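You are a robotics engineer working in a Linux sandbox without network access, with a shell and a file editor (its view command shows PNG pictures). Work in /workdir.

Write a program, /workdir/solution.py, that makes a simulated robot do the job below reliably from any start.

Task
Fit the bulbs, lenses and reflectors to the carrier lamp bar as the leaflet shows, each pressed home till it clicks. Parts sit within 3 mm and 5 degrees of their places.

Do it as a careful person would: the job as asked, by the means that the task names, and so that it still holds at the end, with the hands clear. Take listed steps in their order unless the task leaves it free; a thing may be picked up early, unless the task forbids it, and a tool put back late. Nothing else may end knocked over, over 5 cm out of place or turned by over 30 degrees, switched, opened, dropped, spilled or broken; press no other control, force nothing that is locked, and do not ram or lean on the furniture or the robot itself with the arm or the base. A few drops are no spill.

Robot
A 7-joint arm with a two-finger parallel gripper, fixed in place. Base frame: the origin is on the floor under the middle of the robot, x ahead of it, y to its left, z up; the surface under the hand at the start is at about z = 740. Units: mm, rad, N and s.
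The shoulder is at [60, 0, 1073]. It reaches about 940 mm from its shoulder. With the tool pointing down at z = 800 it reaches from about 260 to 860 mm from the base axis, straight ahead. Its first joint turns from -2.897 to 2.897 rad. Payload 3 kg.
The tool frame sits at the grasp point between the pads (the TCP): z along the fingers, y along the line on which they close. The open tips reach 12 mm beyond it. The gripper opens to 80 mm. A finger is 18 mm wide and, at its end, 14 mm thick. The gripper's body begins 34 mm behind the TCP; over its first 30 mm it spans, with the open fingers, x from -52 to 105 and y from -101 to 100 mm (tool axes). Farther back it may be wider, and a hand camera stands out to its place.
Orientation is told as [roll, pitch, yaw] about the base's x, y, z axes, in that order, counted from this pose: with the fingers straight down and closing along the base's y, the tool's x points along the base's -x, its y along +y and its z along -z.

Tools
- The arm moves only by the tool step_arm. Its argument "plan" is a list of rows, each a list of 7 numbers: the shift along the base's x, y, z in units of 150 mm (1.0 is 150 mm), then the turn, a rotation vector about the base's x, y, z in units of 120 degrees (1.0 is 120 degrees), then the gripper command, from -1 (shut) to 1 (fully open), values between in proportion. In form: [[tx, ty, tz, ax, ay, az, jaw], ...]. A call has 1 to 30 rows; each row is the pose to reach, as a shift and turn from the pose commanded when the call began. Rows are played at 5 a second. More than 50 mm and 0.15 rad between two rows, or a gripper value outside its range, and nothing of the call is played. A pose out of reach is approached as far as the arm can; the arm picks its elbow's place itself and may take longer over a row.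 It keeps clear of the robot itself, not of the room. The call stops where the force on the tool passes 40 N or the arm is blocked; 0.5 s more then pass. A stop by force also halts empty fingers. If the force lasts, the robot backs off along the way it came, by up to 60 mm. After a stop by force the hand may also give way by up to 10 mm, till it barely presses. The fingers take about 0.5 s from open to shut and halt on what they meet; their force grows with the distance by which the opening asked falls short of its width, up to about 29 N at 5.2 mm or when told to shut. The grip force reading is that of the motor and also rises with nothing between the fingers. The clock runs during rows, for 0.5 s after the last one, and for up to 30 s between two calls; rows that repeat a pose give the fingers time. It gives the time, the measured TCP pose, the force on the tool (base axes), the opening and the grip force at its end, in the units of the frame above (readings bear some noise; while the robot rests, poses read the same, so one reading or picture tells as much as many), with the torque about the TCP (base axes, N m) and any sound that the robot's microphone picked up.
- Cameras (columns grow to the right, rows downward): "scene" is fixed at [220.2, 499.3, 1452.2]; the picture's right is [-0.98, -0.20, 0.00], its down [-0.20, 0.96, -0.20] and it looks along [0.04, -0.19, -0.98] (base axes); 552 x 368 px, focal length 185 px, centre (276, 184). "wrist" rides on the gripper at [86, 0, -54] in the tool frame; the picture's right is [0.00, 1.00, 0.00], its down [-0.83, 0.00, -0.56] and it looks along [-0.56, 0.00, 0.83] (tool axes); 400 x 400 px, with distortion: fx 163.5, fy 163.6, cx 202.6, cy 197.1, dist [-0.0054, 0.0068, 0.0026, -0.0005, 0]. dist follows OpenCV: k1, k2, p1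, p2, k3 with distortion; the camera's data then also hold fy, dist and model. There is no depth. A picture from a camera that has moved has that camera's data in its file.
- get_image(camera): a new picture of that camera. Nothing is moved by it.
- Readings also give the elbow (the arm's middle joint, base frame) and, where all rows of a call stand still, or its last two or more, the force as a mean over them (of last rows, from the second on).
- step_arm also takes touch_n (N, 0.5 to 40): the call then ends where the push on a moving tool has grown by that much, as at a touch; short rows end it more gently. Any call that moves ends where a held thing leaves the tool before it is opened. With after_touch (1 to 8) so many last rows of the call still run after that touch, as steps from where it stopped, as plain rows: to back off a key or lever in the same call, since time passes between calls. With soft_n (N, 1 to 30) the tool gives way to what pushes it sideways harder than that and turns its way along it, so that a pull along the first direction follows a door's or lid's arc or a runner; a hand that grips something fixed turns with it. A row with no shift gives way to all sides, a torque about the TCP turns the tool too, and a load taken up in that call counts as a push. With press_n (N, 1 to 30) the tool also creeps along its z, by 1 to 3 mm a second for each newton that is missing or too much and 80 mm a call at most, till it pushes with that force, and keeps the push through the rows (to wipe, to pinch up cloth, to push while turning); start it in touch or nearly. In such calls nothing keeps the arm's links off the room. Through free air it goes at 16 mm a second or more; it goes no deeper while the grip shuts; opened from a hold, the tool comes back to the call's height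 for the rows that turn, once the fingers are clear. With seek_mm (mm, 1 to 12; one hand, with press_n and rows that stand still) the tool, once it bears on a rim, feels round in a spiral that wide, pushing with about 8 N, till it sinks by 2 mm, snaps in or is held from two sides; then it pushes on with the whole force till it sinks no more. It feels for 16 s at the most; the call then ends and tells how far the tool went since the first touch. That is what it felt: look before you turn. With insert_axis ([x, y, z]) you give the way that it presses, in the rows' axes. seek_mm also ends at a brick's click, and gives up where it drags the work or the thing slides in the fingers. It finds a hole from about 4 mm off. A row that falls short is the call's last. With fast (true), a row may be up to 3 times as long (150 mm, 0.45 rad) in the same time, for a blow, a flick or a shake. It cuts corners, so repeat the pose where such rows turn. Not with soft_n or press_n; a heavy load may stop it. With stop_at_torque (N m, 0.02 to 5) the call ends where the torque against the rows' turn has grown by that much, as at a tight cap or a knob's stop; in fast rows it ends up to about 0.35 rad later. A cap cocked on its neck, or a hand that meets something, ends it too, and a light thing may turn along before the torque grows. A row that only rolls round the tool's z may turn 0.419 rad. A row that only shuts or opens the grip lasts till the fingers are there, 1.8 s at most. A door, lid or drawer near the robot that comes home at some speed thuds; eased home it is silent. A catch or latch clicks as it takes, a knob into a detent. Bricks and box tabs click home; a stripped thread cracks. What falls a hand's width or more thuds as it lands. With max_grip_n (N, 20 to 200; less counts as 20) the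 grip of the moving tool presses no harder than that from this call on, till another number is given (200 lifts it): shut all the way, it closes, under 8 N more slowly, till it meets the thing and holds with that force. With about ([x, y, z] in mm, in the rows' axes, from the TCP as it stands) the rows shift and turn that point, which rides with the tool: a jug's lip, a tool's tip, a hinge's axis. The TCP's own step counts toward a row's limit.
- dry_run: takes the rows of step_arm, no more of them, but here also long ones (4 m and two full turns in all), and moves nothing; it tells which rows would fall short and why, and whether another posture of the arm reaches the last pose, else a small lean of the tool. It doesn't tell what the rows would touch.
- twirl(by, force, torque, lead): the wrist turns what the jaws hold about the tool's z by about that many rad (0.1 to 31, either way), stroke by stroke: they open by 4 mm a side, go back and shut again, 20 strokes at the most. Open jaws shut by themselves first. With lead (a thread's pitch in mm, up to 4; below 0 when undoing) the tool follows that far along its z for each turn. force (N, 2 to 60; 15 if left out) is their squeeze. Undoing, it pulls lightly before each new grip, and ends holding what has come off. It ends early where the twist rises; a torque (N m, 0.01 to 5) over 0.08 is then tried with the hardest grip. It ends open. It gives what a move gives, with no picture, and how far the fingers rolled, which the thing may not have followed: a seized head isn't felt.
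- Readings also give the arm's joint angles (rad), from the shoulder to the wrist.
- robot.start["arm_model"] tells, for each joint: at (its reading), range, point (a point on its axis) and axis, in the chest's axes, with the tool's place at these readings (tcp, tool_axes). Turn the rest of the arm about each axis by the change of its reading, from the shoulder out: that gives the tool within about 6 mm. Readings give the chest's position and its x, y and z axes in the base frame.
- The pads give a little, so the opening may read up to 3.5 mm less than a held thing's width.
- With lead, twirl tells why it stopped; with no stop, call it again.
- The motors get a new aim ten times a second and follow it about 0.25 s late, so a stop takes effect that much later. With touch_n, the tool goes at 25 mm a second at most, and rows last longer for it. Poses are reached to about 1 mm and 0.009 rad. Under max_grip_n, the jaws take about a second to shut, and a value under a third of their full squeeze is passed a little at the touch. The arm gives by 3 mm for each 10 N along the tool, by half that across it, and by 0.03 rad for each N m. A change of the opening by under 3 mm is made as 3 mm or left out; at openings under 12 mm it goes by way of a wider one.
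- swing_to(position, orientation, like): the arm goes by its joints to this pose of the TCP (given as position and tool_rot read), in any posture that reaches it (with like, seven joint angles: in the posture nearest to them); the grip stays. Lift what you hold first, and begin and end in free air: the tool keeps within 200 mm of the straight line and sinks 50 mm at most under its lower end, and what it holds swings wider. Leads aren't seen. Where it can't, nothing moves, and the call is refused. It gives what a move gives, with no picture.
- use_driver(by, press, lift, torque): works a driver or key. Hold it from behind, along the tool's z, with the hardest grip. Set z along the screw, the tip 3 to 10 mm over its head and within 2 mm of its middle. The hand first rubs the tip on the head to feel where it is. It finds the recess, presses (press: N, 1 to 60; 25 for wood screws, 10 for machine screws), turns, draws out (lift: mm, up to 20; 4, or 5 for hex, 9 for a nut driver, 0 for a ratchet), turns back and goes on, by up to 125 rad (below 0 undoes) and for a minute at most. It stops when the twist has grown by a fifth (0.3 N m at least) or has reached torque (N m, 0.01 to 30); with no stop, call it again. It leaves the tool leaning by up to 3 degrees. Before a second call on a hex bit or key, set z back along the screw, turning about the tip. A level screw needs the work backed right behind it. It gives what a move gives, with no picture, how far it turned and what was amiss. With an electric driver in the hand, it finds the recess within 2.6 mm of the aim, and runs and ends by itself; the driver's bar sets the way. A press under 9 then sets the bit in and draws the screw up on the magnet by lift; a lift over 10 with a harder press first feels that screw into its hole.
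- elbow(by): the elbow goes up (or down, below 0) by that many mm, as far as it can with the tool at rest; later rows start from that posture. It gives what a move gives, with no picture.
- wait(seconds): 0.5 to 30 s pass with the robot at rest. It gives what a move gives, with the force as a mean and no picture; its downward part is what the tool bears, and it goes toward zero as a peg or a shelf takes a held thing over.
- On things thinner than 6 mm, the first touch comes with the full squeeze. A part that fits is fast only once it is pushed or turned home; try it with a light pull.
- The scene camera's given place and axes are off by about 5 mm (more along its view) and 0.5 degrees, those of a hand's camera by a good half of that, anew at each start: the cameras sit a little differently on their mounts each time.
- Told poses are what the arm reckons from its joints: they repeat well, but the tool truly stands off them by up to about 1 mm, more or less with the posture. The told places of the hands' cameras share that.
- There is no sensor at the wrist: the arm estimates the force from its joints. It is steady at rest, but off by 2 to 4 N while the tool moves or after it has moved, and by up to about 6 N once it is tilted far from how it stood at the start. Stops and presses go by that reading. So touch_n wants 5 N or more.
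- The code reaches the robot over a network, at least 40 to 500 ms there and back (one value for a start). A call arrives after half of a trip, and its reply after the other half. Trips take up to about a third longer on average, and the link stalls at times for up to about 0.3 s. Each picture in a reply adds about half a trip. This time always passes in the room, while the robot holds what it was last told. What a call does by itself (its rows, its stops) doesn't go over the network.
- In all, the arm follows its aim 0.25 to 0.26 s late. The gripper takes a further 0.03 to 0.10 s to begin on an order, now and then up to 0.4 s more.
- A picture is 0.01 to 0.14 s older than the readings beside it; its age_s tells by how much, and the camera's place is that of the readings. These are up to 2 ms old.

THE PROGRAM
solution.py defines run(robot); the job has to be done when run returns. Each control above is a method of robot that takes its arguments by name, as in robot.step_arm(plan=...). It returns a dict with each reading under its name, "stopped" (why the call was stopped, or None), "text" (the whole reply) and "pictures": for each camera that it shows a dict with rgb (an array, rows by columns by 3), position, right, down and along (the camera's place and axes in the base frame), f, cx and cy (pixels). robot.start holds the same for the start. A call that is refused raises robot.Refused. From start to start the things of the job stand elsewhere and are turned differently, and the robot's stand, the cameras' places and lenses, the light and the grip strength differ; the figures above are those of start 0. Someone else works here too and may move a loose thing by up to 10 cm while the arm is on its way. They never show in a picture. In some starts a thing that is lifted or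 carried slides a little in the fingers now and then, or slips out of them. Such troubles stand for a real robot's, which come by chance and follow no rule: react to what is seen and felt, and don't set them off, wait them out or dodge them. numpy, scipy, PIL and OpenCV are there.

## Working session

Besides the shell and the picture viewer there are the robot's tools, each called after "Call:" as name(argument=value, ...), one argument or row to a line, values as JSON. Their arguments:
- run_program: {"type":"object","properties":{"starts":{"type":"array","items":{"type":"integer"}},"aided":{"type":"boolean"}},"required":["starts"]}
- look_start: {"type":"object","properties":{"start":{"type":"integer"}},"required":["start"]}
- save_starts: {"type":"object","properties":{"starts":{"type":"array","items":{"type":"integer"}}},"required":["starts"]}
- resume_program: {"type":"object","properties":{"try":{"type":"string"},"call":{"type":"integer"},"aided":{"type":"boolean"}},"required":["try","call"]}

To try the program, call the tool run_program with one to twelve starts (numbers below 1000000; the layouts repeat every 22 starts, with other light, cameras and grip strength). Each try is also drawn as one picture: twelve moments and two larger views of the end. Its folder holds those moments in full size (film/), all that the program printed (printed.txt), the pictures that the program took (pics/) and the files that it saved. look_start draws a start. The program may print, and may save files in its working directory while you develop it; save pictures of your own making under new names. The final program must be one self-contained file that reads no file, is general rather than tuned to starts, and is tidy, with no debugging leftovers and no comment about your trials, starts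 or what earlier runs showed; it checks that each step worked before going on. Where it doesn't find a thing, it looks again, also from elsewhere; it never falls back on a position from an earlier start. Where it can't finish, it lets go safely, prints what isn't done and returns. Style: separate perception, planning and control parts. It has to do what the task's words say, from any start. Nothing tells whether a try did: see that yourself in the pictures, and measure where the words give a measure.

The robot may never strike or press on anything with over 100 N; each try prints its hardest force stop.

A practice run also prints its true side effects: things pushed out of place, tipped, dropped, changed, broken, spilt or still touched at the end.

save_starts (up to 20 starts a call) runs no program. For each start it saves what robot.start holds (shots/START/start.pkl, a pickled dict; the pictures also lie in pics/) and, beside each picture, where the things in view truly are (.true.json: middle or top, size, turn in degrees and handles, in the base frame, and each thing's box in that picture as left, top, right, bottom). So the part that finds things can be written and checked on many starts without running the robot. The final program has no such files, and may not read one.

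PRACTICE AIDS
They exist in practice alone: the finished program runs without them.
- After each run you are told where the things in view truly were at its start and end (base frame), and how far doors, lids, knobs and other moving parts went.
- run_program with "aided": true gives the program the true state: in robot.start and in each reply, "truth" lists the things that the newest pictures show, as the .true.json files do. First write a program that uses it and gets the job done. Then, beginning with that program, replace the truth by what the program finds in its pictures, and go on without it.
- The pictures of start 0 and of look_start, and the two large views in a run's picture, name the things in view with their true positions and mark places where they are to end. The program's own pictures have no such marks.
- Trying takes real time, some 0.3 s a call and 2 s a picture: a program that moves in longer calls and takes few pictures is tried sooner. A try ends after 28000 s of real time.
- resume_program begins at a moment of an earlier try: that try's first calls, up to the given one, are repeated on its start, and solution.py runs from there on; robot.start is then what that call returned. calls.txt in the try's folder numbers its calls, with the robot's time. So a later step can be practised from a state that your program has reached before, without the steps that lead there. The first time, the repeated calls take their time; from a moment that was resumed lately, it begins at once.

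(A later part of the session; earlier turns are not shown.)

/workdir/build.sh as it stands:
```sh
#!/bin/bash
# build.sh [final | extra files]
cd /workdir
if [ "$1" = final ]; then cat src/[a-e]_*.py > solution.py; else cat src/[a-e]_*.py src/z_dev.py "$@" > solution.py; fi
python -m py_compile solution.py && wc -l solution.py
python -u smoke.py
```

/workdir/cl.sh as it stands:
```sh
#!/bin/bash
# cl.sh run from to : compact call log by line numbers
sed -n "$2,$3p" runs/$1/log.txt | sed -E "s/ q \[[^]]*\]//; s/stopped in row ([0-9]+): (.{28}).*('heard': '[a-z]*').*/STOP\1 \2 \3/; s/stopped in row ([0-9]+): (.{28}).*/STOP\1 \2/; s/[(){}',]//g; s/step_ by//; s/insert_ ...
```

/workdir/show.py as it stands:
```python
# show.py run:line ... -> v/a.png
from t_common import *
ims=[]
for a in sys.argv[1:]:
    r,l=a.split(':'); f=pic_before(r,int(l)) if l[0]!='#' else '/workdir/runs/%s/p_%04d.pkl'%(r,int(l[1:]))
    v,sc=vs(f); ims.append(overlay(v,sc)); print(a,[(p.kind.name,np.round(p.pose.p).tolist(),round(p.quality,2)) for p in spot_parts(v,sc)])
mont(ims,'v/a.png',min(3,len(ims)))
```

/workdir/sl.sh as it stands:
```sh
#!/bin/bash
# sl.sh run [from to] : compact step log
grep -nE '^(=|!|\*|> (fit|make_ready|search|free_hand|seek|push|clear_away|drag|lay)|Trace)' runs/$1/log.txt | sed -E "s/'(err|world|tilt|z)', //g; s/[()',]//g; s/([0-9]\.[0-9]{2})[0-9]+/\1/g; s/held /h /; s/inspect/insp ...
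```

View /workdir/v/b.png

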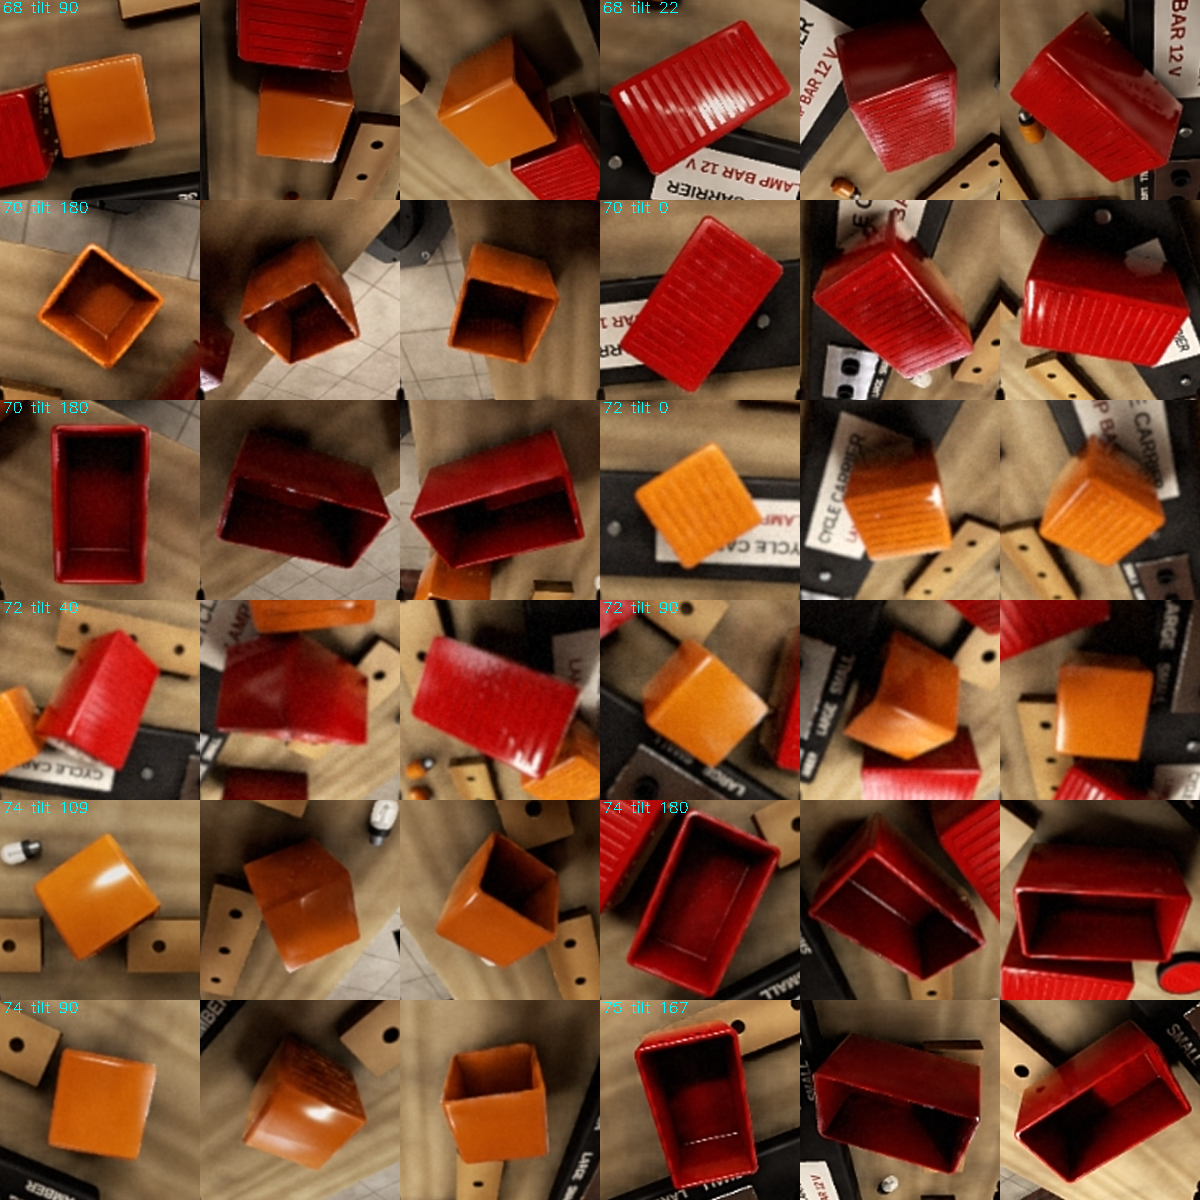

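View /workdir/v/a.png

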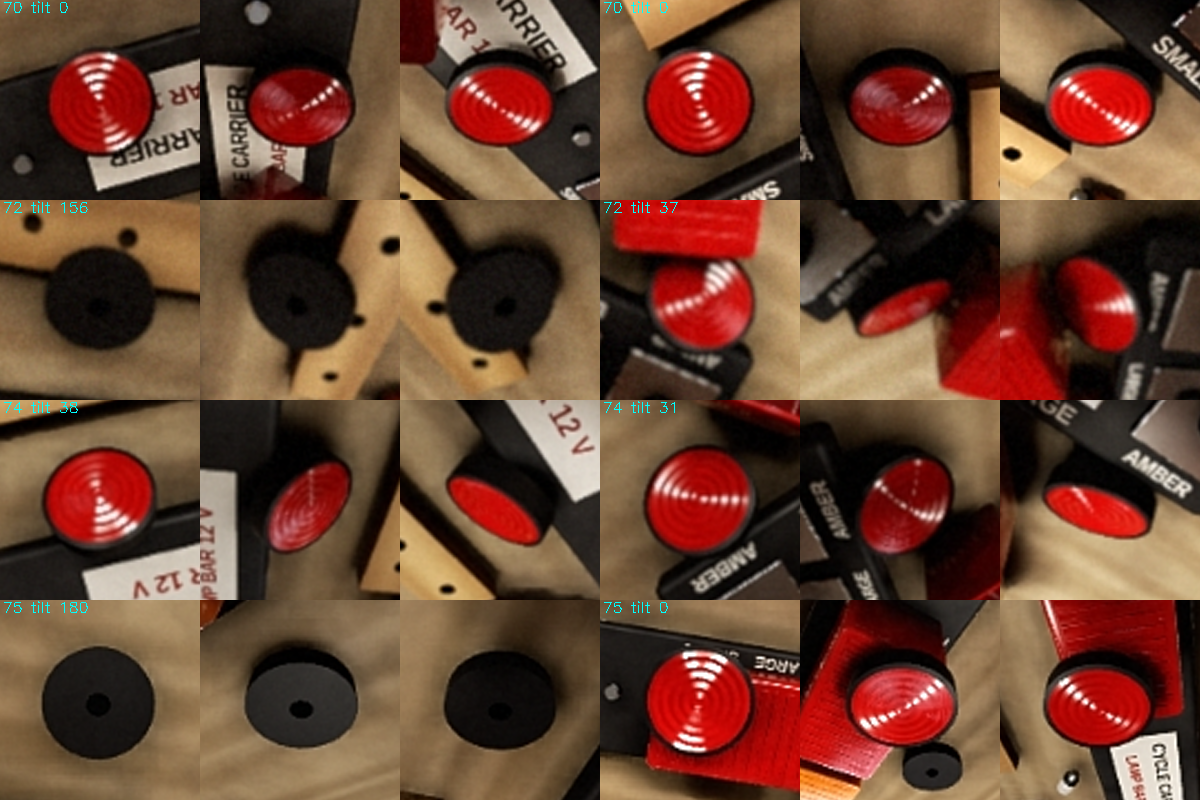

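```bash
cd /workdir && grep -n "TROUBLE\|REFUS\|force on the tool passed\|passed\|^\*" runs/019_start66/log.txt | cut -c1-200 | head; ./sl.sh 019_start66 | tail -22 | cut -c1-130; cat runs/019_start66/printed.txt | tail -5
```

```text
83:  #70 108s step_ by [-0.7, 0.2, -10.6] {'touch_n': 5.0} p [429.6, 195.8, 753.0] F [0.4, -0.4, 0.9] w 72.0 q [0.5, 0.4, -0.0, 2.6, -0.0, 0.1, -0.0] stopped in row 6: the force on the tool passed its
34:= bar [306.4 517.8] -45.04 [0.4 0.2] -0.04 12
35:= survey bar [306.4 517.8 739.8] -45.0 mount [0.5 -2.0 -4.4] leaflet [382.0 642.0 740.0] 213 blocks 2 [smallB 0.93 small bulb 0
41:= insp False amber lens [686.3 489.5 764.8] q0.00 [-76.7 -36.5 -0.2] -86 0
48:= insp True red lens [-67.0 696.9 764.8] q0.95 [1.0 0.9 -0.2] 0 0
60:= h lifted red lens [0.8 -0.3 -0.5] [-0.4 -0.7 0.5] 0
64:= h moved red lens [0.7 0.6 -0.4] [-0.9 -0.0 0.4] 0
73:= insp True reflector [429.4 195.9 745.8] q0.92 None
85:= felt 1.6
91:= h lifted reflector None
95:= h moved reflector None
104:= insp True amber lens [182.6 847.1 764.8] q0.96 None
117:= h lifted amber lens None
122:= h moved amber lens None
131:= insp True red lens [692.3 251.4 764.8] q0.97 None
142:= h lifted red lens None
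146:= h moved red lens None
155:= insp True reflector [2.9 790.2 745.8] q0.91 None
165:= felt 1.5
170:= h lifted reflector None
174:= h moved reflector None
0 fitted; calls 153 sim 214 cpu 17
```

```bash
cd /workdir && export OMP_NUM_THREADS=1 OPENBLAS_NUM_THREADS=1 && python show.py 019_start66:41 019_start66:69 019_start66:73 | cut -c1-200; ./cl.sh 019_start66 62 72 | cut -c1-140; ./build.sh
```

```text
019_start66:41 [('amber lens', [765.0, 525.0, 765.0], 0.98), ('amber bulb', [552.0, 426.0, 749.0], 0.79)]
019_start66:69 [('reflector', [67.0, 541.0, 746.0], 0.54), ('reflector', [3.0, 792.0, 746.0], 0.9), ('amber lens', [181.0, 847.0, 765.0], 0.55), ('small bulb', [251.0, 468.0, 747.0], 0.6), ('small bul
019_start66:73 [('reflector', [429.0, 196.0, 746.0], 0.92)]
  #52 85s swing dq 0.01  p [109.8 676.1 843.8] F [1.1 0.4 -0.9] w 54.0  
  #54 pic
= held moved red lens [0.7 0.6 -0.4] world [-0.9 -0.0 0.4] tilt 0
  #55 88s  [0.0 0.0 18.6]  p [110.7 675.7 862.3] F [0.5 -0.1 -0.6] w 54.0  
  #56 89s  [0.0 0.0 0.0]  p [110.6 675.8 862.4] F [0.5 0.0 0.1] w 80.0  
  #57 90s  [0.0 0.0 60.0]  p [110.9 675.5 921.8] F [0.1 -0.5 -0.9] w 80.0  
  #59 pic
> inspect reflector [430.4 194.3 745.8] 0 q0.91
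> travel cost 0.0 [490.4 225.7 829.2] z [-0.24 -0.13 -0.96] 80.0
  #60 94s swing dq 0.00  p [490.1 225.3 829.4] F [0.2 1.2 0.1] w 80.0  
  #62 pic
1841 solution.py
smoke ok: swing_to
```

View /workdir/v/a.png

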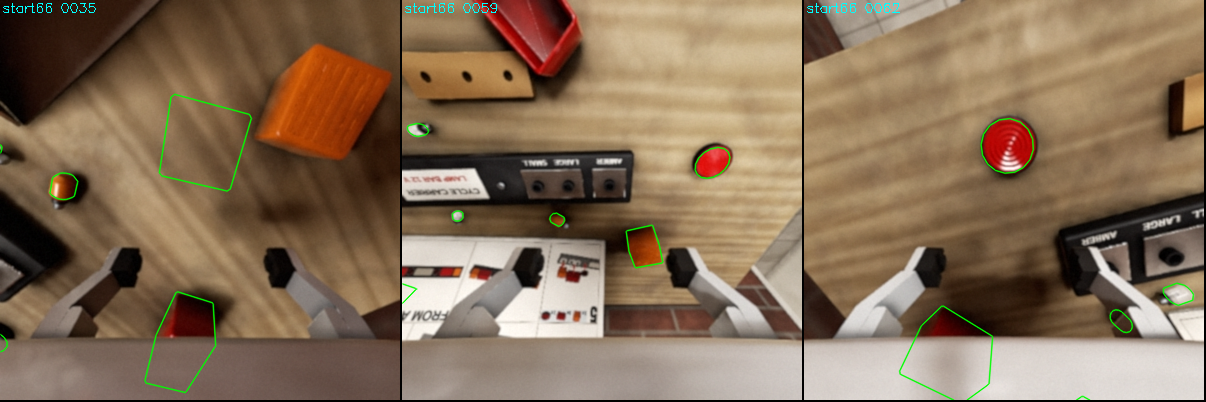

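Call:
run_program(
  starts=[100,101,102,103,104,105,106,107,108,109,110,111],
)

```text
start 100: the program ran to its end; ended at 1879 s after 1094 calls; force stops 0; side effects: none; picture: runs/020_start100/film.png
truly, at the start (base frame, mm): carrier lamp bar middle [554.0, 412.0, 759.0], turned -45.0 degrees; large bulb middle [616.0, 69.0, 749.0], turned -57.0 degrees; amber bulb middle [534.0, 588.0, 749.0], turned -165.0 degrees; small bulb middle [463.0, 209.0, 747.0], turned -27.0 degrees; large bulb middle [790.0, 452.0, 749.0], turned 75.0 degrees; amber bulb middle [407.0, 279.0, 749.0], turned 23.0 degrees; round reflector middle [200.0, 455.0, 746.0], turned 63.0 degrees; red lens middle [258.0, 550.0, 765.0], turned 30.0 degrees; amber lens middle [246.0, 715.0, 765.0], turned -113.0 degrees; round reflector middle [718.0, 65.0, 746.0], turned -36.0 degrees; red lens middle [902.0, 177.0, 765.0], turned 29.0 degrees; amber lens middle [663.0, 157.0, 765.0], turned -37.0 degrees; bulb block middle [532.0, 250.0, 747.0], turned -45.0 degrees
truly, at the end (base frame, mm): carrier lamp bar middle [553.0, 412.0, 759.0], turned -45.0 degrees; large bulb middle [415.0, 551.0, 789.0], turned -76.0 degrees; amber bulb middle [373.0, 593.0, 789.0], turned -59.0 degrees; large bulb middle [790.0, 452.0, 749.0], turned 75.0 degrees; amber bulb middle [734.0, 232.0, 789.0], turned -67.0 degrees; round reflector middle [200.0, 455.0, 746.0], turned 63.0 degrees; red lens middle [258.0, 550.0, 765.0], turned 30.0 degrees; amber lens middle [246.0, 715.0, 765.0], turned -113.0 degrees; round reflector middle [718.0, 65.0, 746.0], turned -36.0 degrees; red lens middle [902.0, 177.0, 765.0], turned 29.0 degrees; amber lens middle [663.0, 157.0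, 765.0], turned -37.0 degrees; bulb block middle [532.0, 250.0, 747.0], turned -45.0 degrees; leaflet middle [652.0, 668.0, 873.0], turned -44.0 degrees; bulb block middle [391.0, 391.0, 747.0], turned -45.0 degrees
4 fitted; calls 1094 sim 1878 cpu 295

start 101: the program ran to its end; ended at 1737 s after 921 calls; force stops 0; side effects: none; picture: runs/020_start101/film.png
truly, at the start (base frame, mm): carrier lamp bar middle [448.0, 448.0, 759.0], turned -45.0 degrees; small bulb middle [304.0, 487.0, 747.0], turned -143.0 degrees; large bulb middle [387.0, 215.0, 749.0], turned -40.0 degrees; amber bulb middle [250.0, 359.0, 749.0], turned -82.0 degrees; large bulb middle [549.0, 208.0, 749.0], turned -85.0 degrees; amber bulb middle [347.0, 248.0, 749.0], turned 113.0 degrees; round reflector middle [161.0, 523.0, 746.0], turned 140.0 degrees; red lens middle [149.0, 764.0, 765.0], turned 173.0 degrees; amber lens middle [366.0, 772.0, 765.0], turned 71.0 degrees; round reflector middle [659.0, 368.0, 746.0], turned -123.0 degrees; red lens middle [903.0, 297.0, 765.0], turned -70.0 degrees; amber lens middle [802.0, 233.0, 765.0], turned 146.0 degrees; bulb block middle [285.0, 426.0, 747.0], turned -45.0 degrees
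truly, at the end (base frame, mm): carrier lamp bar middle [448.0, 448.0, 759.0], turned -45.0 degrees; small bulb middle [555.0, 340.0, 785.0], turned 55.0 degrees; large bulb middle [586.0, 309.0, 789.0], turned -134.0 degrees; round reflector middle [380.0, 516.0, 770.0], turned -160.0 degrees; red lens middle [325.0, 571.0, 789.0], turned 135.0 degrees; amber lens middle [268.0, 628.0, 789.0], turned 135.0 degrees; round reflector middle [659.0, 368.0, 746.0], turned -123.0 degrees; red lens middle [830.0, 275.0, 765.0], turned -106.0 degrees; amber lens middle [628.0, 267.0, 789.0], turned 135.0 degrees; leaflet middle [654.0, 627.0, 873.0], turned -55.0 degrees; bulb block middle [426.0, 285.0, 747.0], turned -45.0 degrees
10 fitted; calls 921 sim 1736 cpu 105

start 102: the program ran to its end; ended at 842 s after 548 calls; force stops 0; side effects: none; picture: runs/020_start102/film.png
truly, at the start (base frame, mm): carrier lamp bar middle [518.0, 448.0, 759.0], turned -45.0 degrees; small bulb middle [246.0, 552.0, 747.0], turned 23.0 degrees; large bulb middle [417.0, 444.0, 749.0], turned -105.0 degrees; amber bulb middle [557.0, 292.0, 749.0], turned -68.0 degrees; small bulb middle [521.0, 170.0, 747.0], turned 24.0 degrees; large bulb middle [557.0, 562.0, 749.0], turned 136.0 degrees; amber bulb middle [612.0, 112.0, 749.0], turned -169.0 degrees; round reflector middle [388.0, 743.0, 746.0], turned -43.0 degrees; red lens middle [249.0, 426.0, 765.0], turned -35.0 degrees; amber lens middle [242.0, 670.0, 765.0], turned 17.0 degrees; round reflector middle [652.0, 181.0, 746.0], turned 57.0 degrees; red lens middle [832.0, 142.0, 765.0], turned -55.0 degrees; amber lens middle [839.0, 386.0, 765.0], turned -167.0 degrees; bulb block middle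 [497.0, 285.0, 747.0], turned -45.0 degrees
truly, at the end (base frame, mm): carrier lamp bar middle [518.0, 448.0, 759.0], turned -45.0 degrees; round reflector middle [450.0, 516.0, 770.0], turned -49.0 degrees; red lens middle [395.0, 571.0, 789.0], turned -45.0 degrees; amber lens middle [338.0, 628.0, 789.0], turned -45.0 degrees; round reflector middle [586.0, 380.0, 770.0], turned 148.0 degrees; red lens middle [641.0, 325.0, 789.0], turned -45.0 degrees; amber lens middle [699.0, 267.0, 789.0], turned -45.0 degrees; leaflet middle [694.0, 658.0, 873.0], turned -49.0 degrees; bulb block middle [356.0, 426.0, 747.0], turned -45.0 degrees; bulb block middle [497.0, 285.0, 747.0], turned -45.0 degrees
12 fitted; calls 548 sim 842 cpu 47

start 103: the program ran to its end; ended at 936 s after 528 calls; force stops 0; side effects: none; picture: runs/020_start103/film.png
truly, at the start (base frame, mm): carrier lamp bar middle [447.0, 448.0, 759.0], turned -45.0 degrees; small bulb middle [361.0, 353.0, 747.0], turned 23.0 degrees; large bulb middle [242.0, 381.0, 749.0], turned -118.0 degrees; amber bulb middle [169.0, 488.0, 749.0], turned -170.0 degrees; small bulb middle [706.0, 248.0, 747.0], turned 141.0 degrees; large bulb middle [514.0, 87.0, 749.0], turned -88.0 degrees; amber bulb middle [516.0, 258.0, 749.0], turned 12.0 degrees; round reflector middle [31.0, 682.0, 746.0], turned 61.0 degrees; red lens middle [119.0, 564.0, 765.0], turned -9.0 degrees; amber lens middle [235.0, 760.0, 765.0], turned -161.0 degrees; round reflector middle [561.0, 151.0, 746.0], turned 120.0 degrees; red lens middle [362.0, 229.0, 765.0], turned -42.0 degrees; amber lens middle [806.0, 154.0, 765.0], turned 121.0 degrees; bulb block middle [426.0, 285.0, 747.0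], turned -45.0 degrees; bulb block middle [285.0, 426.0, 747.0], turned -45.0 degrees
truly, at the end (base frame, mm): carrier lamp bar middle [448.0, 448.0, 759.0], turned -45.0 degrees; round reflector middle [380.0, 516.0, 770.0], turned 137.0 degrees; red lens middle [325.0, 571.0, 789.0], turned -45.0 degrees; amber lens middle [267.0, 628.0, 789.0], turned -45.0 degrees; round reflector middle [516.0, 380.0, 770.0], turned -135.0 degrees; red lens middle [571.0, 325.0, 789.0], turned -45.0 degrees; amber lens middle [628.0, 268.0, 789.0], turned 135.0 degrees; leaflet middle [622.0, 609.0, 873.0], turned -34.0 degrees; bulb block middle [426.0, 285.0, 747.0], turned -45.0 degrees; bulb block middle [285.0, 426.0, 747.0], turned -45.0 degrees
12 fitted; calls 528 sim 935 cpu 58

start 104: the program ran to its end; ended at 926 s after 515 calls; force stops 0; side effects: none; picture: runs/020_start104/film.png
truly, at the start (base frame, mm): carrier lamp bar middle [524.0, 396.0, 759.0], turned -45.0 degrees; small bulb middle [538.0, 92.0, 747.0], turned 79.0 degrees; large bulb middle [364.0, 427.0, 749.0], turned -33.0 degrees; amber bulb middle [278.0, 694.0, 749.0], turned 141.0 degrees; small bulb middle [545.0, 483.0, 747.0], turned 144.0 degrees; large bulb middle [328.0, 305.0, 749.0], turned -131.0 degrees; amber bulb middle [478.0, 326.0, 749.0], turned 106.0 degrees; round reflector middle [334.0, 788.0, 746.0], turned 151.0 degrees; red lens middle [266.0, 487.0, 765.0], turned 14.0 degrees; amber lens middle [217.0, 590.0, 765.0], turned -123.0 degrees; round reflector middle [645.0, -19.0, 746.0], turned -97.0 degrees; red lens middle [764.0, 51.0, 765.0], turned -58.0 degrees; amber lens middle [856.0, 147.0, 765.0], turned -174.0 degrees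; bulb block middle [497.0, 214.0, 747.0], turned -45.0 degrees; bulb block middle [356.0, 356.0, 747.0], turned -45.0 degrees
truly, at the end (base frame, mm): carrier lamp bar middle [524.0, 396.0, 759.0], turned -45.0 degrees; round reflector middle [456.0, 464.0, 770.0], turned -139.0 degrees; red lens middle [401.0, 519.0, 789.0], turned -45.0 degrees; amber lens middle [344.0, 577.0, 789.0], turned -45.0 degrees; round reflector middle [592.0, 328.0, 770.0], turned -142.0 degrees; red lens middle [647.0, 272.0, 789.0], turned -45.0 degrees; amber lens middle [704.0, 215.0, 789.0], turned 135.0 degrees; leaflet middle [763.0, 504.0, 873.0], turned -57.0 degrees; bulb block middle [356.0, 356.0, 747.0], turned -45.0 degrees; bulb block middle [497.0, 214.0, 747.0], turned -45.0 degrees
12 fitted; calls 515 sim 925 cpu 46

start 105: the program ran to its end; ended at 846 s after 497 calls; force stops 0; side effects: none; picture: runs/020_start105/film.png
truly, at the start (base frame, mm): carrier lamp bar middle [500.0, 391.0, 759.0], turned 136.0 degrees; small bulb middle [530.0, 689.0, 747.0], turned 91.0 degrees; large bulb middle [447.0, 308.0, 749.0], turned -137.0 degrees; amber bulb middle [189.0, 501.0, 749.0], turned 173.0 degrees; small bulb middle [432.0, 183.0, 747.0], turned 68.0 degrees; large bulb middle [284.0, 309.0, 749.0], turned -90.0 degrees; amber bulb middle [371.0, 241.0, 749.0], turned 37.0 degrees; round reflector middle [446.0, 770.0, 746.0], turned -85.0 degrees; red lens middle [178.0, 605.0, 765.0], turned 131.0 degrees; amber lens middle [246.0, 365.0, 765.0], turned 45.0 degrees; round reflector middle [605.0, 93.0, 746.0], turned 56.0 degrees; red lens middle [656.0, 6.0, 765.0], turned -97.0 degrees; amber lens middle [784.0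, 127.0, 765.0], turned -12.0 degrees; bulb block middle [497.0, 214.0, 747.0], turned -45.0 degrees; bulb block middle [356.0, 356.0, 747.0], turned -45.0 degrees
truly, at the end (base frame, mm): carrier lamp bar middle [500.0, 391.0, 759.0], turned 136.0 degrees; round reflector middle [431.0, 457.0, 770.0], turned -95.0 degrees; red lens middle [374.0, 511.0, 789.0], turned 136.0 degrees; amber lens middle [316.0, 567.0, 789.0], turned 136.0 degrees; round reflector middle [570.0, 324.0, 770.0], turned 162.0 degrees; red lens middle [626.0, 271.0, 789.0], turned -44.0 degrees; amber lens middle [685.0, 215.0, 789.0], turned -43.0 degrees; bulb block middle [356.0, 356.0, 747.0], turned -45.0 degrees; leaflet middle [786.0, 462.0, 873.0], turned -56.0 degrees; bulb block middle [497.0, 214.0, 747.0], turned -45.0 degrees
12 fitted; calls 497 sim 846 cpu 45

start 106: the program ran to its end; ended at 797 s after 515 calls; force stops 0; side effects: none; picture: runs/020_start106/film.png
truly, at the start (base frame, mm): carrier lamp bar middle [544.0, 376.0, 759.0], turned 132.0 degrees; large bulb middle [589.0, 174.0, 749.0], turned 168.0 degrees; amber bulb middle [440.0, 182.0, 749.0], turned -97.0 degrees; small bulb middle [623.0, 133.0, 747.0], turned -112.0 degrees; large bulb middle [590.0, 91.0, 749.0], turned -75.0 degrees; amber bulb middle [499.0, 100.0, 749.0], turned 38.0 degrees; round reflector middle [278.0, 597.0, 746.0], turned 44.0 degrees; red lens middle [194.0, 485.0, 765.0], turned -144.0 degrees; amber lens middle [215.0, 670.0, 765.0], turned 132.0 degrees; round reflector middle [826.0, 12.0, 746.0], turned 48.0 degrees; red lens middle [901.0, 117.0, 765.0], turned 53.0 degrees; amber lens middle [664.0, 51.0, 765.0], turned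 -60.0 degrees; bulb block middle [497.0, 214.0, 747.0], turned -45.0 degrees
truly, at the end (base frame, mm): carrier lamp bar middle [544.0, 376.0, 759.0], turned 132.0 degrees; round reflector middle [479.0, 447.0, 770.0], turned 56.0 degrees; red lens middle [427.0, 504.0, 789.0], turned 132.0 degrees; amber lens middle [372.0, 564.0, 789.0], turned 132.0 degrees; round reflector middle [609.0, 305.0, 770.0], turned 106.0 degrees; red lens middle [661.0, 247.0, 789.0], turned 132.0 degrees; amber lens middle [716.0, 187.0, 789.0], turned -48.0 degrees; leaflet middle [600.0, 625.0, 873.0], turned -42.0 degrees; bulb block middle [497.0, 214.0, 747.0], turned -45.0 degrees; bulb block middle [356.0, 356.0, 747.0], turned -45.0 degrees
12 fitted; calls 515 sim 797 cpu 47

start 107: the program ran to its end; ended at 1045 s after 579 calls; force stops 0; side effects: none; picture: runs/020_start107/film.png
truly, at the start (base frame, mm): carrier lamp bar middle [518.0, 432.0, 759.0], turned -46.0 degrees; large bulb middle [196.0, 487.0, 750.0], turned 10.0 degrees; amber bulb middle [214.0, 673.0, 749.0], turned 105.0 degrees; small bulb middle [443.0, 256.0, 747.0], turned -169.0 degrees; large bulb middle [426.0, 349.0, 749.0], turned 119.0 degrees; amber bulb middle [265.0, 417.0, 749.0], turned 45.0 degrees; round reflector middle [273.0, 835.0, 746.0], turned -156.0 degrees; red lens middle [124.0, 584.0, 765.0], turned -97.0 degrees; amber lens middle [133.0, 716.0, 765.0], turned -140.0 degrees; round reflector middle [826.0, 257.0, 746.0], turned -20.0 degrees; red lens middle [734.0, 119.0, 765.0], turned 108.0 degrees; amber lens middle [620.0, 178.0, 765.0], turned 73.0 degrees; bulb block middle [497.0, 285.0, 747.0], turned -45.0 degrees; bulb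 block middle [356.0, 426.0, 747.0], turned -45.0 degrees
truly, at the end (base frame, mm): carrier lamp bar middle [519.0, 432.0, 759.0], turned -46.0 degrees; round reflector middle [452.0, 501.0, 770.0], turned 38.0 degrees; red lens middle [398.0, 557.0, 789.0], turned -46.0 degrees; amber lens middle [341.0, 615.0, 789.0], turned -46.0 degrees; round reflector middle [586.0, 363.0, 770.0], turned 44.0 degrees; red lens middle [640.0, 307.0, 789.0], turned 134.0 degrees; amber lens middle [696.0, 248.0, 789.0], turned 134.0 degrees; leaflet middle [706.0, 623.0, 873.0], turned -53.0 degrees; bulb block middle [497.0, 285.0, 747.0], turned -45.0 degrees; bulb block middle [356.0, 426.0, 747.0], turned -45.0 degrees
12 fitted; calls 579 sim 1044 cpu 48

start 108: the program ran to its end; ended at 987 s after 540 calls; force stops 0; side effects: none; picture: runs/020_start108/film.png
truly, at the start (base frame, mm): carrier lamp bar middle [375.0, 474.0, 759.0], turned -45.0 degrees; small bulb middle [435.0, 542.0, 747.0], turned 34.0 degrees; large bulb middle [378.0, 351.0, 749.0], turned -110.0 degrees; amber bulb middle [311.0, 227.0, 750.0], turned 16.0 degrees; small bulb middle [97.0, 435.0, 747.0], turned 12.0 degrees; large bulb middle [420.0, 126.0, 749.0], turned -86.0 degrees; amber bulb middle [725.0, 322.0, 749.0], turned 95.0 degrees; round reflector middle [29.0, 776.0, 746.0], turned -94.0 degrees; red lens middle [80.0, 555.0, 765.0], turned -109.0 degrees; amber lens middle [-12.0, 633.0, 765.0], turned -90.0 degrees; round reflector middle [513.0, 163.0, 746.0], turned -34.0 degrees; red lens middle [497.0, 69.0, 765.0], turned -43.0 degrees; amber lens middle [643.0, 89.0, 765.0], turned -124.0 degrees; bulb block middle [356.0, 285.0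, 747.0], turned -45.0 degrees
truly, at the end (base frame, mm): carrier lamp bar middle [374.0, 473.0, 759.0], turned -46.0 degrees; round reflector middle [307.0, 542.0, 770.0], turned -171.0 degrees; red lens middle [253.0, 598.0, 789.0], turned -46.0 degrees; amber lens middle [196.0, 656.0, 789.0], turned -45.0 degrees; round reflector middle [441.0, 404.0, 770.0], turned 87.0 degrees; red lens middle [495.0, 348.0, 789.0], turned -46.0 degrees; amber lens middle [552.0, 290.0, 789.0], turned -46.0 degrees; leaflet middle [535.0, 667.0, 873.0], turned -50.0 degrees; bulb block middle [214.0, 426.0, 747.0], turned -45.0 degrees; bulb block middle [356.0, 285.0, 747.0], turned -45.0 degrees
12 fitted; calls 540 sim 986 cpu 55

start 109: the program ran to its end; ended at 1000 s after 541 calls; force stops 0; side effects: none; picture: runs/020_start109/film.png
truly, at the start (base frame, mm): carrier lamp bar middle [416.0, 483.0, 759.0], turned -44.0 degrees; small bulb middle [529.0, 259.0, 747.0], turned 50.0 degrees; large bulb middle [667.0, 371.0, 749.0], turned -52.0 degrees; amber bulb middle [480.0, 204.0, 750.0], turned 129.0 degrees; small bulb middle [423.0, 588.0, 747.0], turned -33.0 degrees; large bulb middle [459.0, 330.0, 749.0], turned 46.0 degrees; amber bulb middle [268.0, 507.0, 749.0], turned 107.0 degrees; round reflector middle [138.0, 778.0, 746.0], turned 169.0 degrees; red lens middle [163.0, 582.0, 765.0], turned -69.0 degrees; amber lens middle [140.0, 462.0, 765.0], turned 48.0 degrees; round reflector middle [577.0, 56.0, 746.0], turned 139.0 degrees; red lens middle [607.0, 163.0, 765.0], turned -82.0 degrees; amber lens middle [732.0, 227.0, 765.0], turned 142.0 degrees; bulb block middle [285.0, 426.0, 747.0], turned -45.0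 degrees; bulb block middle [426.0, 285.0, 747.0], turned -45.0 degrees
truly, at the end (base frame, mm): carrier lamp bar middle [416.0, 483.0, 759.0], turned -44.0 degrees; round reflector middle [348.0, 550.0, 770.0], turned 110.0 degrees; red lens middle [292.0, 604.0, 789.0], turned -44.0 degrees; amber lens middle [233.0, 661.0, 789.0], turned 136.0 degrees; round reflector middle [485.0, 416.0, 770.0], turned -86.0 degrees; red lens middle [541.0, 362.0, 789.0], turned -44.0 degrees; amber lens middle [599.0, 306.0, 789.0], turned 136.0 degrees; leaflet middle [633.0, 607.0, 873.0], turned -45.0 degrees; bulb block middle [285.0, 426.0, 747.0], turned -45.0 degrees; bulb block middle [426.0, 285.0, 747.0], turned -45.0 degrees
12 fitted; calls 541 sim 999 cpu 55

start 110: the program ran to its end; ended at 912 s after 560 calls; force stops 0; side effects: none; picture: runs/020_start110/film.png
truly, at the start (base frame, mm): carrier lamp bar middle [306.0, 518.0, 759.0], turned -45.0 degrees; small bulb middle [248.0, 470.0, 747.0], turned 145.0 degrees; large bulb middle [489.0, 460.0, 749.0], turned 68.0 degrees; amber bulb middle [255.0, 696.0, 750.0], turned -8.0 degrees; small bulb middle [381.0, 555.0, 747.0], turned 21.0 degrees; large bulb middle [74.0, 454.0, 749.0], turned 174.0 degrees; amber bulb middle [553.0, 427.0, 749.0], turned 74.0 degrees; round reflector middle [3.0, 791.0, 746.0], turned -26.0 degrees; red lens middle [-68.0, 696.0, 765.0], turned 37.0 degrees; amber lens middle [181.0, 847.0, 765.0], turned -119.0 degrees; round reflector middle [429.0, 196.0, 746.0], turned -117.0 degrees; red lens middle [692.0, 252.0, 765.0], turned 73.0 degrees; amber lens middle [685.0, 490.0, 765.0], turned -8.0 degrees; bulb block middle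 [285.0, 356.0, 747.0], turned -45.0 degrees; bulb block middle [144.0, 497.0, 747.0], turned -45.0 degrees
truly, at the end (base frame, mm): carrier lamp bar middle [306.0, 519.0, 759.0], turned -45.0 degrees; round reflector middle [238.0, 586.0, 770.0], turned -88.0 degrees; red lens middle [183.0, 642.0, 789.0], turned 135.0 degrees; amber lens middle [126.0, 699.0, 789.0], turned 135.0 degrees; round reflector middle [374.0, 451.0, 770.0], turned -13.0 degrees; red lens middle [429.0, 395.0, 789.0], turned 135.0 degrees; amber lens middle [487.0, 338.0, 789.0], turned -45.0 degrees; leaflet middle [451.0, 704.0, 873.0], turned -48.0 degrees; bulb block middle [285.0, 356.0, 747.0], turned -45.0 degrees; bulb block middle [144.0, 497.0, 747.0], turned -45.0 degrees
12 fitted; calls 560 sim 912 cpu 54

start 111: the program ran to its end; ended at 824 s after 530 calls; force stops 1, the hardest at 40 N; side effects: none; picture: runs/020_start111/film.png
truly, at the start (base frame, mm): carrier lamp bar middle [398.0, 496.0, 759.0], turned 136.0 degrees; small bulb middle [149.0, 411.0, 747.0], turned -115.0 degrees; large bulb middle [199.0, 322.0, 749.0], turned -106.0 degrees; amber bulb middle [264.0, 488.0, 749.0], turned 155.0 degrees; small bulb middle [433.0, 298.0, 747.0], turned 75.0 degrees; large bulb middle [409.0, 350.0, 749.0], turned -118.0 degrees; amber bulb middle [416.0, 108.0, 749.0], turned -149.0 degrees; round reflector middle [238.0, 844.0, 746.0], turned -47.0 degrees; red lens middle [99.0, 512.0, 765.0], turned -112.0 degrees; amber lens middle [88.0, 673.0, 765.0], turned -121.0 degrees; round reflector middle [614.0, 172.0, 746.0], turned -162.0 degrees; red lens middle [589.0, 38.0, 765.0], turned -127.0 degrees; amber lens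 middle [772.0, 199.0, 765.0], turned -67.0 degrees; bulb block middle [356.0, 285.0, 747.0], turned -45.0 degrees; bulb block middle [214.0, 426.0, 747.0], turned -45.0 degrees; leaflet middle [580.0, 637.0, 873.0], turned -58.0 degrees
truly, at the end (base frame, mm): carrier lamp bar middle [398.0, 496.0, 759.0], turned 136.0 degrees; round reflector middle [328.0, 562.0, 770.0], turned 100.0 degrees; red lens middle [272.0, 616.0, 789.0], turned -44.0 degrees; amber lens middle [213.0, 672.0, 789.0], turned -44.0 degrees; round reflector middle [467.0, 430.0, 770.0], turned -71.0 degrees; red lens middle [524.0, 376.0, 789.0], turned -44.0 degrees; amber lens middle [582.0, 320.0, 789.0], turned -44.0 degrees; leaflet middle [580.0, 637.0, 873.0], turned -58.0 degrees; bulb block middle [214.0, 426.0, 747.0], turned -45.0 degrees; bulb block middle [356.0, 285.0, 747.0], turned -45.0 degrees
12 fitted; calls 530 sim 824 cpu 49
```

```bash
cd /workdir && export OMP_NUM_THREADS=1 OPENBLAS_NUM_THREADS=1; python summ.py runs/020* | cut -c1-150 | awk '{k=$0; sub(/^ *[0-9]+:/,"",k); if (c[k]++<2) print}'; grep -h "left the tool" runs/020*/log.txt | cut -c1-100
```

```text
020_start100 mp|C
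    132: left large bulb: the hand has no room at the large bulb
   C
    151: left large bulb: the hand has no room at the large bulb
   mp|mp|mp|C
    466: right large bulb: the hand has no room at the large bulb
   C
    540: right large bulb: the hand has no room at the large bulb
   
    1476: Stopped: the right large bulb could not be fitted.
   
    1478: Not done: right large bulb, right small bulb, left amber lens, left red lens, left reflector, right amber l
020_start101 p|mp|mp|p|p|p|p|p|p|p|CD
    623: right red lens: the red lens is not between the fingers
   (x644)(x659)
    703: right red lens: no loose red lens is in sight
   (x774)
    817: right red lens: no loose red lens is in sight
   (x848)(x900)
   (x985)
   (x1059)(x1111)
   (x1196)
    1198: Stopped: the right red lens could not be fitted.
    1200: Not done: right red lens, right reflector
020_start102 mp|mp|mp|p|mp|p|p|p|mp|mp|p|p|
020_start103 (x38)m
    89: left amber bulb: the amber bulb is not where it was
    114: left amber bulb: the amber bulb is not where it was
   mp|p|mp|p|p|mp|p|p|p|p|p|p|
020_start104 mp|mp|mp|mp|p|R429p|p|p|mp|p|p|p|
020_start105 mp|mp|p|p|mp|mp|p|p|p|p|p|mp|
020_start106 mp|p|mR224p|p|mp|mp|p|mp|p|p|p|p|
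020_start107 mp|mp|mp|mp|mp|mp|p|p|mp|p|p|mp|
020_start108 msp|msp|
    215: left small bulb: the small bulb is not between the fingers
    250: left small bulb: the small bulb is not between the fingers
   s|msp|msp|msp|p|p|p|p|p|sp|
020_start109 mp|mp|mp|mp|mp|mp|p|p|p|p|p|p|
020_start110 mp|
    136: left large bulb: the large bulb is not where it was
   p|mp|mp|mp|mp|mp|p|p|
    700: right amber lens: the amber lens is not where it was
   p|p|p|
020_start111 mp|mp|mp|mp|p|mp|p|p|p|p|p|mp|
```

```bash
cd /workdir && export OMP_NUM_THREADS=1 OPENBLAS_NUM_THREADS=1 && ./cl.sh 020_start101 572 662 | grep -v "pic$\|> travel\|swing" | cut -c1-150; python show.py 020_start101:644 020_start101:659 020_start100:466 | cut -c1-200
```

```text
  #390 751s  [0.0 0.0 0.0]  p [476.1 475.9 990.2] F [-0.5 0.8 -1.4] w 80.0  
= bar [447.8 448.4] -45.09 [] 2
> fit red lens 1
> search red lens
> inspect red lens [904.9 299.0 765.0] 110 q0.96
= inspect True red lens [903.6 297.8 765.0] q0.96 None
> make_ready red lens [903.6 297.8 765.0] 110 q0.96 1
> move_part red lens [903.6 297.8 765.0] 110 q0.96
> move_part red lens [903.6 297.8 765.0] 110 q0.96
> clear_away   red lens [903.6 297.8 765.0] 110 q0.96
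> drag red lens [903.6 297.8 765.0] 110 q0.96 cost 0.7 [909.5 299.8 804.5] z [0.67 0.24 -0.71] 0.0 
  #399 771s  [0.0 0.0 0.0]  p [909.3 300.2 822.6] F [-0.1 2.4 -1.0] w 0.0  
  #400 772s  [0.2 -0.4 -8.1] touch_n: 7.0 p [909.3 299.9 814.4] F [-0.5 1.7 -1.0] w 0.0  
> feel_down [909.5 299.8 804.5] 8.0
  #401 775s  [0.2 -0.1 -17.9] touch_n: 5.0 p [910.2 299.6 805.6] F [-1.7 1.2 -0.2] w 0.0 STOP9 the force on the tool change
  #402 777s  [-0.7 0.2 -9.1] touch_n: 5.0 p [910.1 299.3 805.6] F [-1.8 0.8 -0.4] w 0.0 STOP4 the force on the tool change
= felt 1.1
  #403 778s  [-0.0 -0.0 -3.1]  p [910.9 299.3 805.7] F [-2.2 0.5 3.3] w 0.0  
  #404 783s  [-94.3 -33.3 -0.0] touch_n: 20.0 p [816.0 265.9 802.8] F [-1.1 0.8 -0.6] w 0.0  
  #405 785s  [0.0 0.0 21.7]  p [815.5 266.1 824.3] F [-0.9 1.7 -0.8] w 0.0  
> search red lens
> inspect red lens [809.3 264.5 765.0] 110 q0.96
  #407 789s  [0.0 0.0 0.0]  p [742.7 277.1 829.2] F [-0.4 1.5 0.0] w 80.0  
= inspect True red lens [826.2 272.0 765.0] q0.94 None
> make_ready red lens [826.2 272.0 765.0] 109 q0.94 1
> move_part red lens [826.2 272.0 765.0] 109 q0.94
> take red lens [826.2 272.0 765.0] 109 q0.94 cost 3.5 [826.2 272.0 776.0] z [0.0 0.34 -0.94] 80.0
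  #417 809s  [0.2 0.3 -64.0] touch_n: 7.0 p [826.3 272.1 780.0] F [0.1 1.4 -0.7] w 80.0  
  #418 811s  [-0.1 -0.1 -4.0]  p [826.3 272.2 776.1] F [0.7 1.3 -0.5] w 80.0  
  #419 812s  [0.0 0.0 0.0]  p [827.5 272.3 780.2] F [0.6 1.5 4.3] w 37.2  
! TROUBLE in take the red lens is not between the fingers call 419
! TROUBLE in move_part the red lens is not between the fingers call 419
! TROUBLE in make_ready the red lens is not between the fingers call 419
*  right red lens: the red lens is not between the fingers
> free_hand
  #420 814s  [0.0 0.0 0.0]  p [827.2 272.2 780.0] F [-0.7 1.7 -0.7] w 47.2  
  #421 816s  [0.0 0.0 43.9]  p [826.2 272.1 819.4] F [-0.1 1.5 -1.3] w 47.2  
> check_bar
  #424 823s  [0.0 0.0 0.0]  p [476.5 475.9 990.2] F [0.2 1.6 -1.1] w 80.0  
= bar [447.6 448.3] -45.09 [] 2
> search red lens
> inspect red lens [826.2 272.0 765.0] 109 q0.94
= inspect False red lens [826.2 272.0 765.0] q0.00 None
> search red lens
> inspect red lens [830.7 276.5 765.0] 74 q0.79
= inspect False red lens [830.7 276.5 765.0] q0.00 None
> search red lens
020_start101:644 [('reflector', [856.0, 286.0, 746.0], 0.58), ('reflector', [658.0, 371.0, 746.0], 0.55)]
020_start101:659 [('red lens', [837.0, 278.0, 765.0], 0.51), ('reflector', [659.0, 371.0, 746.0], 0.89)]
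020_start100:466 [('reflector', [915.0, 194.0, 745.0], 0.55), ('large bulb', [789.0, 450.0, 749.0], 0.9)]
```

View /workdir/v/a.png

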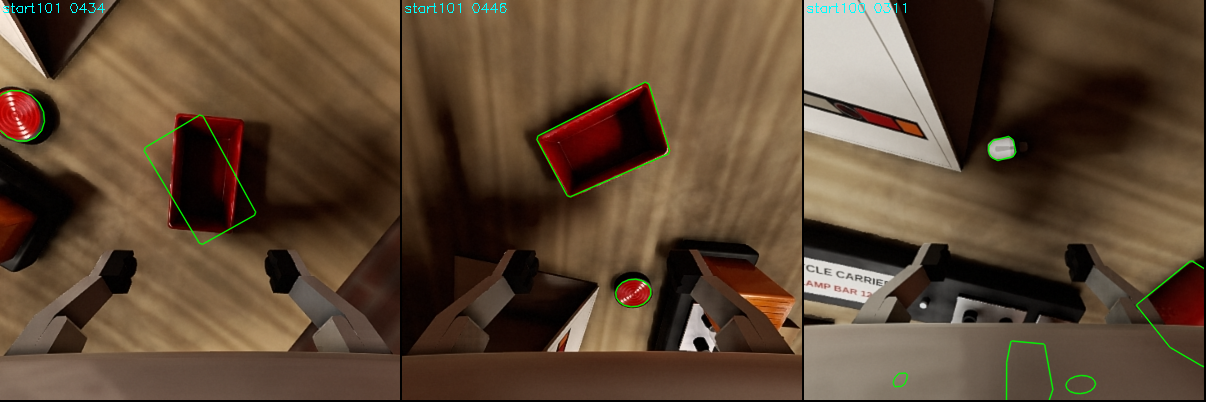

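```bash
cd /workdir && export OMP_NUM_THREADS=1 OPENBLAS_NUM_THREADS=1 && grep -n "pic$" runs/020_start101/log.txt | awk -F'[ #]+' '$2>392 && $2<420 {printf $2" "}'; grep -n "^> drag" runs/01[678]*/log.txt | cut -c1-150; python show.py 020_start101:#396 020_start101:#409 020_start101:#416 2>&1 | cut -c1-150 | tail -3
```

```text
396 409 413 416 runs/016_start54/log.txt:746:> drag ('amber lens', [887.3, -308.0, 764.8], 161, 'q0.80') ('cost 1.7', [896.8, -311.6, 808.2], 'z', [0.66, -0.25, -0.71
runs/018_start57/log.txt:632:> drag ('red lens', [903.5, 296.0, 764.9], 110, 'q0.97') ('cost 0.7', [909.4, 298.1, 804.4], 'z', [0.67, 0.23, -0.71], 0.
runs/018_start69/log.txt:800:> drag ('red lens', [822.0, 379.6, 764.8], 134, 'q0.97') ('cost 0.0', [832.5, 383.6, 804.1], 'z', [0.42, 0.05, -0.91], 0.
runs/018_start79/log.txt:636:> drag ('red lens', [903.5, 296.6, 764.9], 110, 'q0.97') ('cost 0.7', [909.4, 298.7, 804.4], 'z', [0.67, 0.23, -0.71], 0.
020_start101:#396 [('red lens', [904.0, 298.0, 765.0], 0.96)]
020_start101:#409 [('red lens', [827.0, 271.0, 765.0], 0.95), ('reflector', [660.0, 371.0, 746.0], 0.55)]
020_start101:#416 [('red lens', [826.0, 268.0, 765.0], 0.92), ('reflector', [658.0, 370.0, 746.0], 0.55)]
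```

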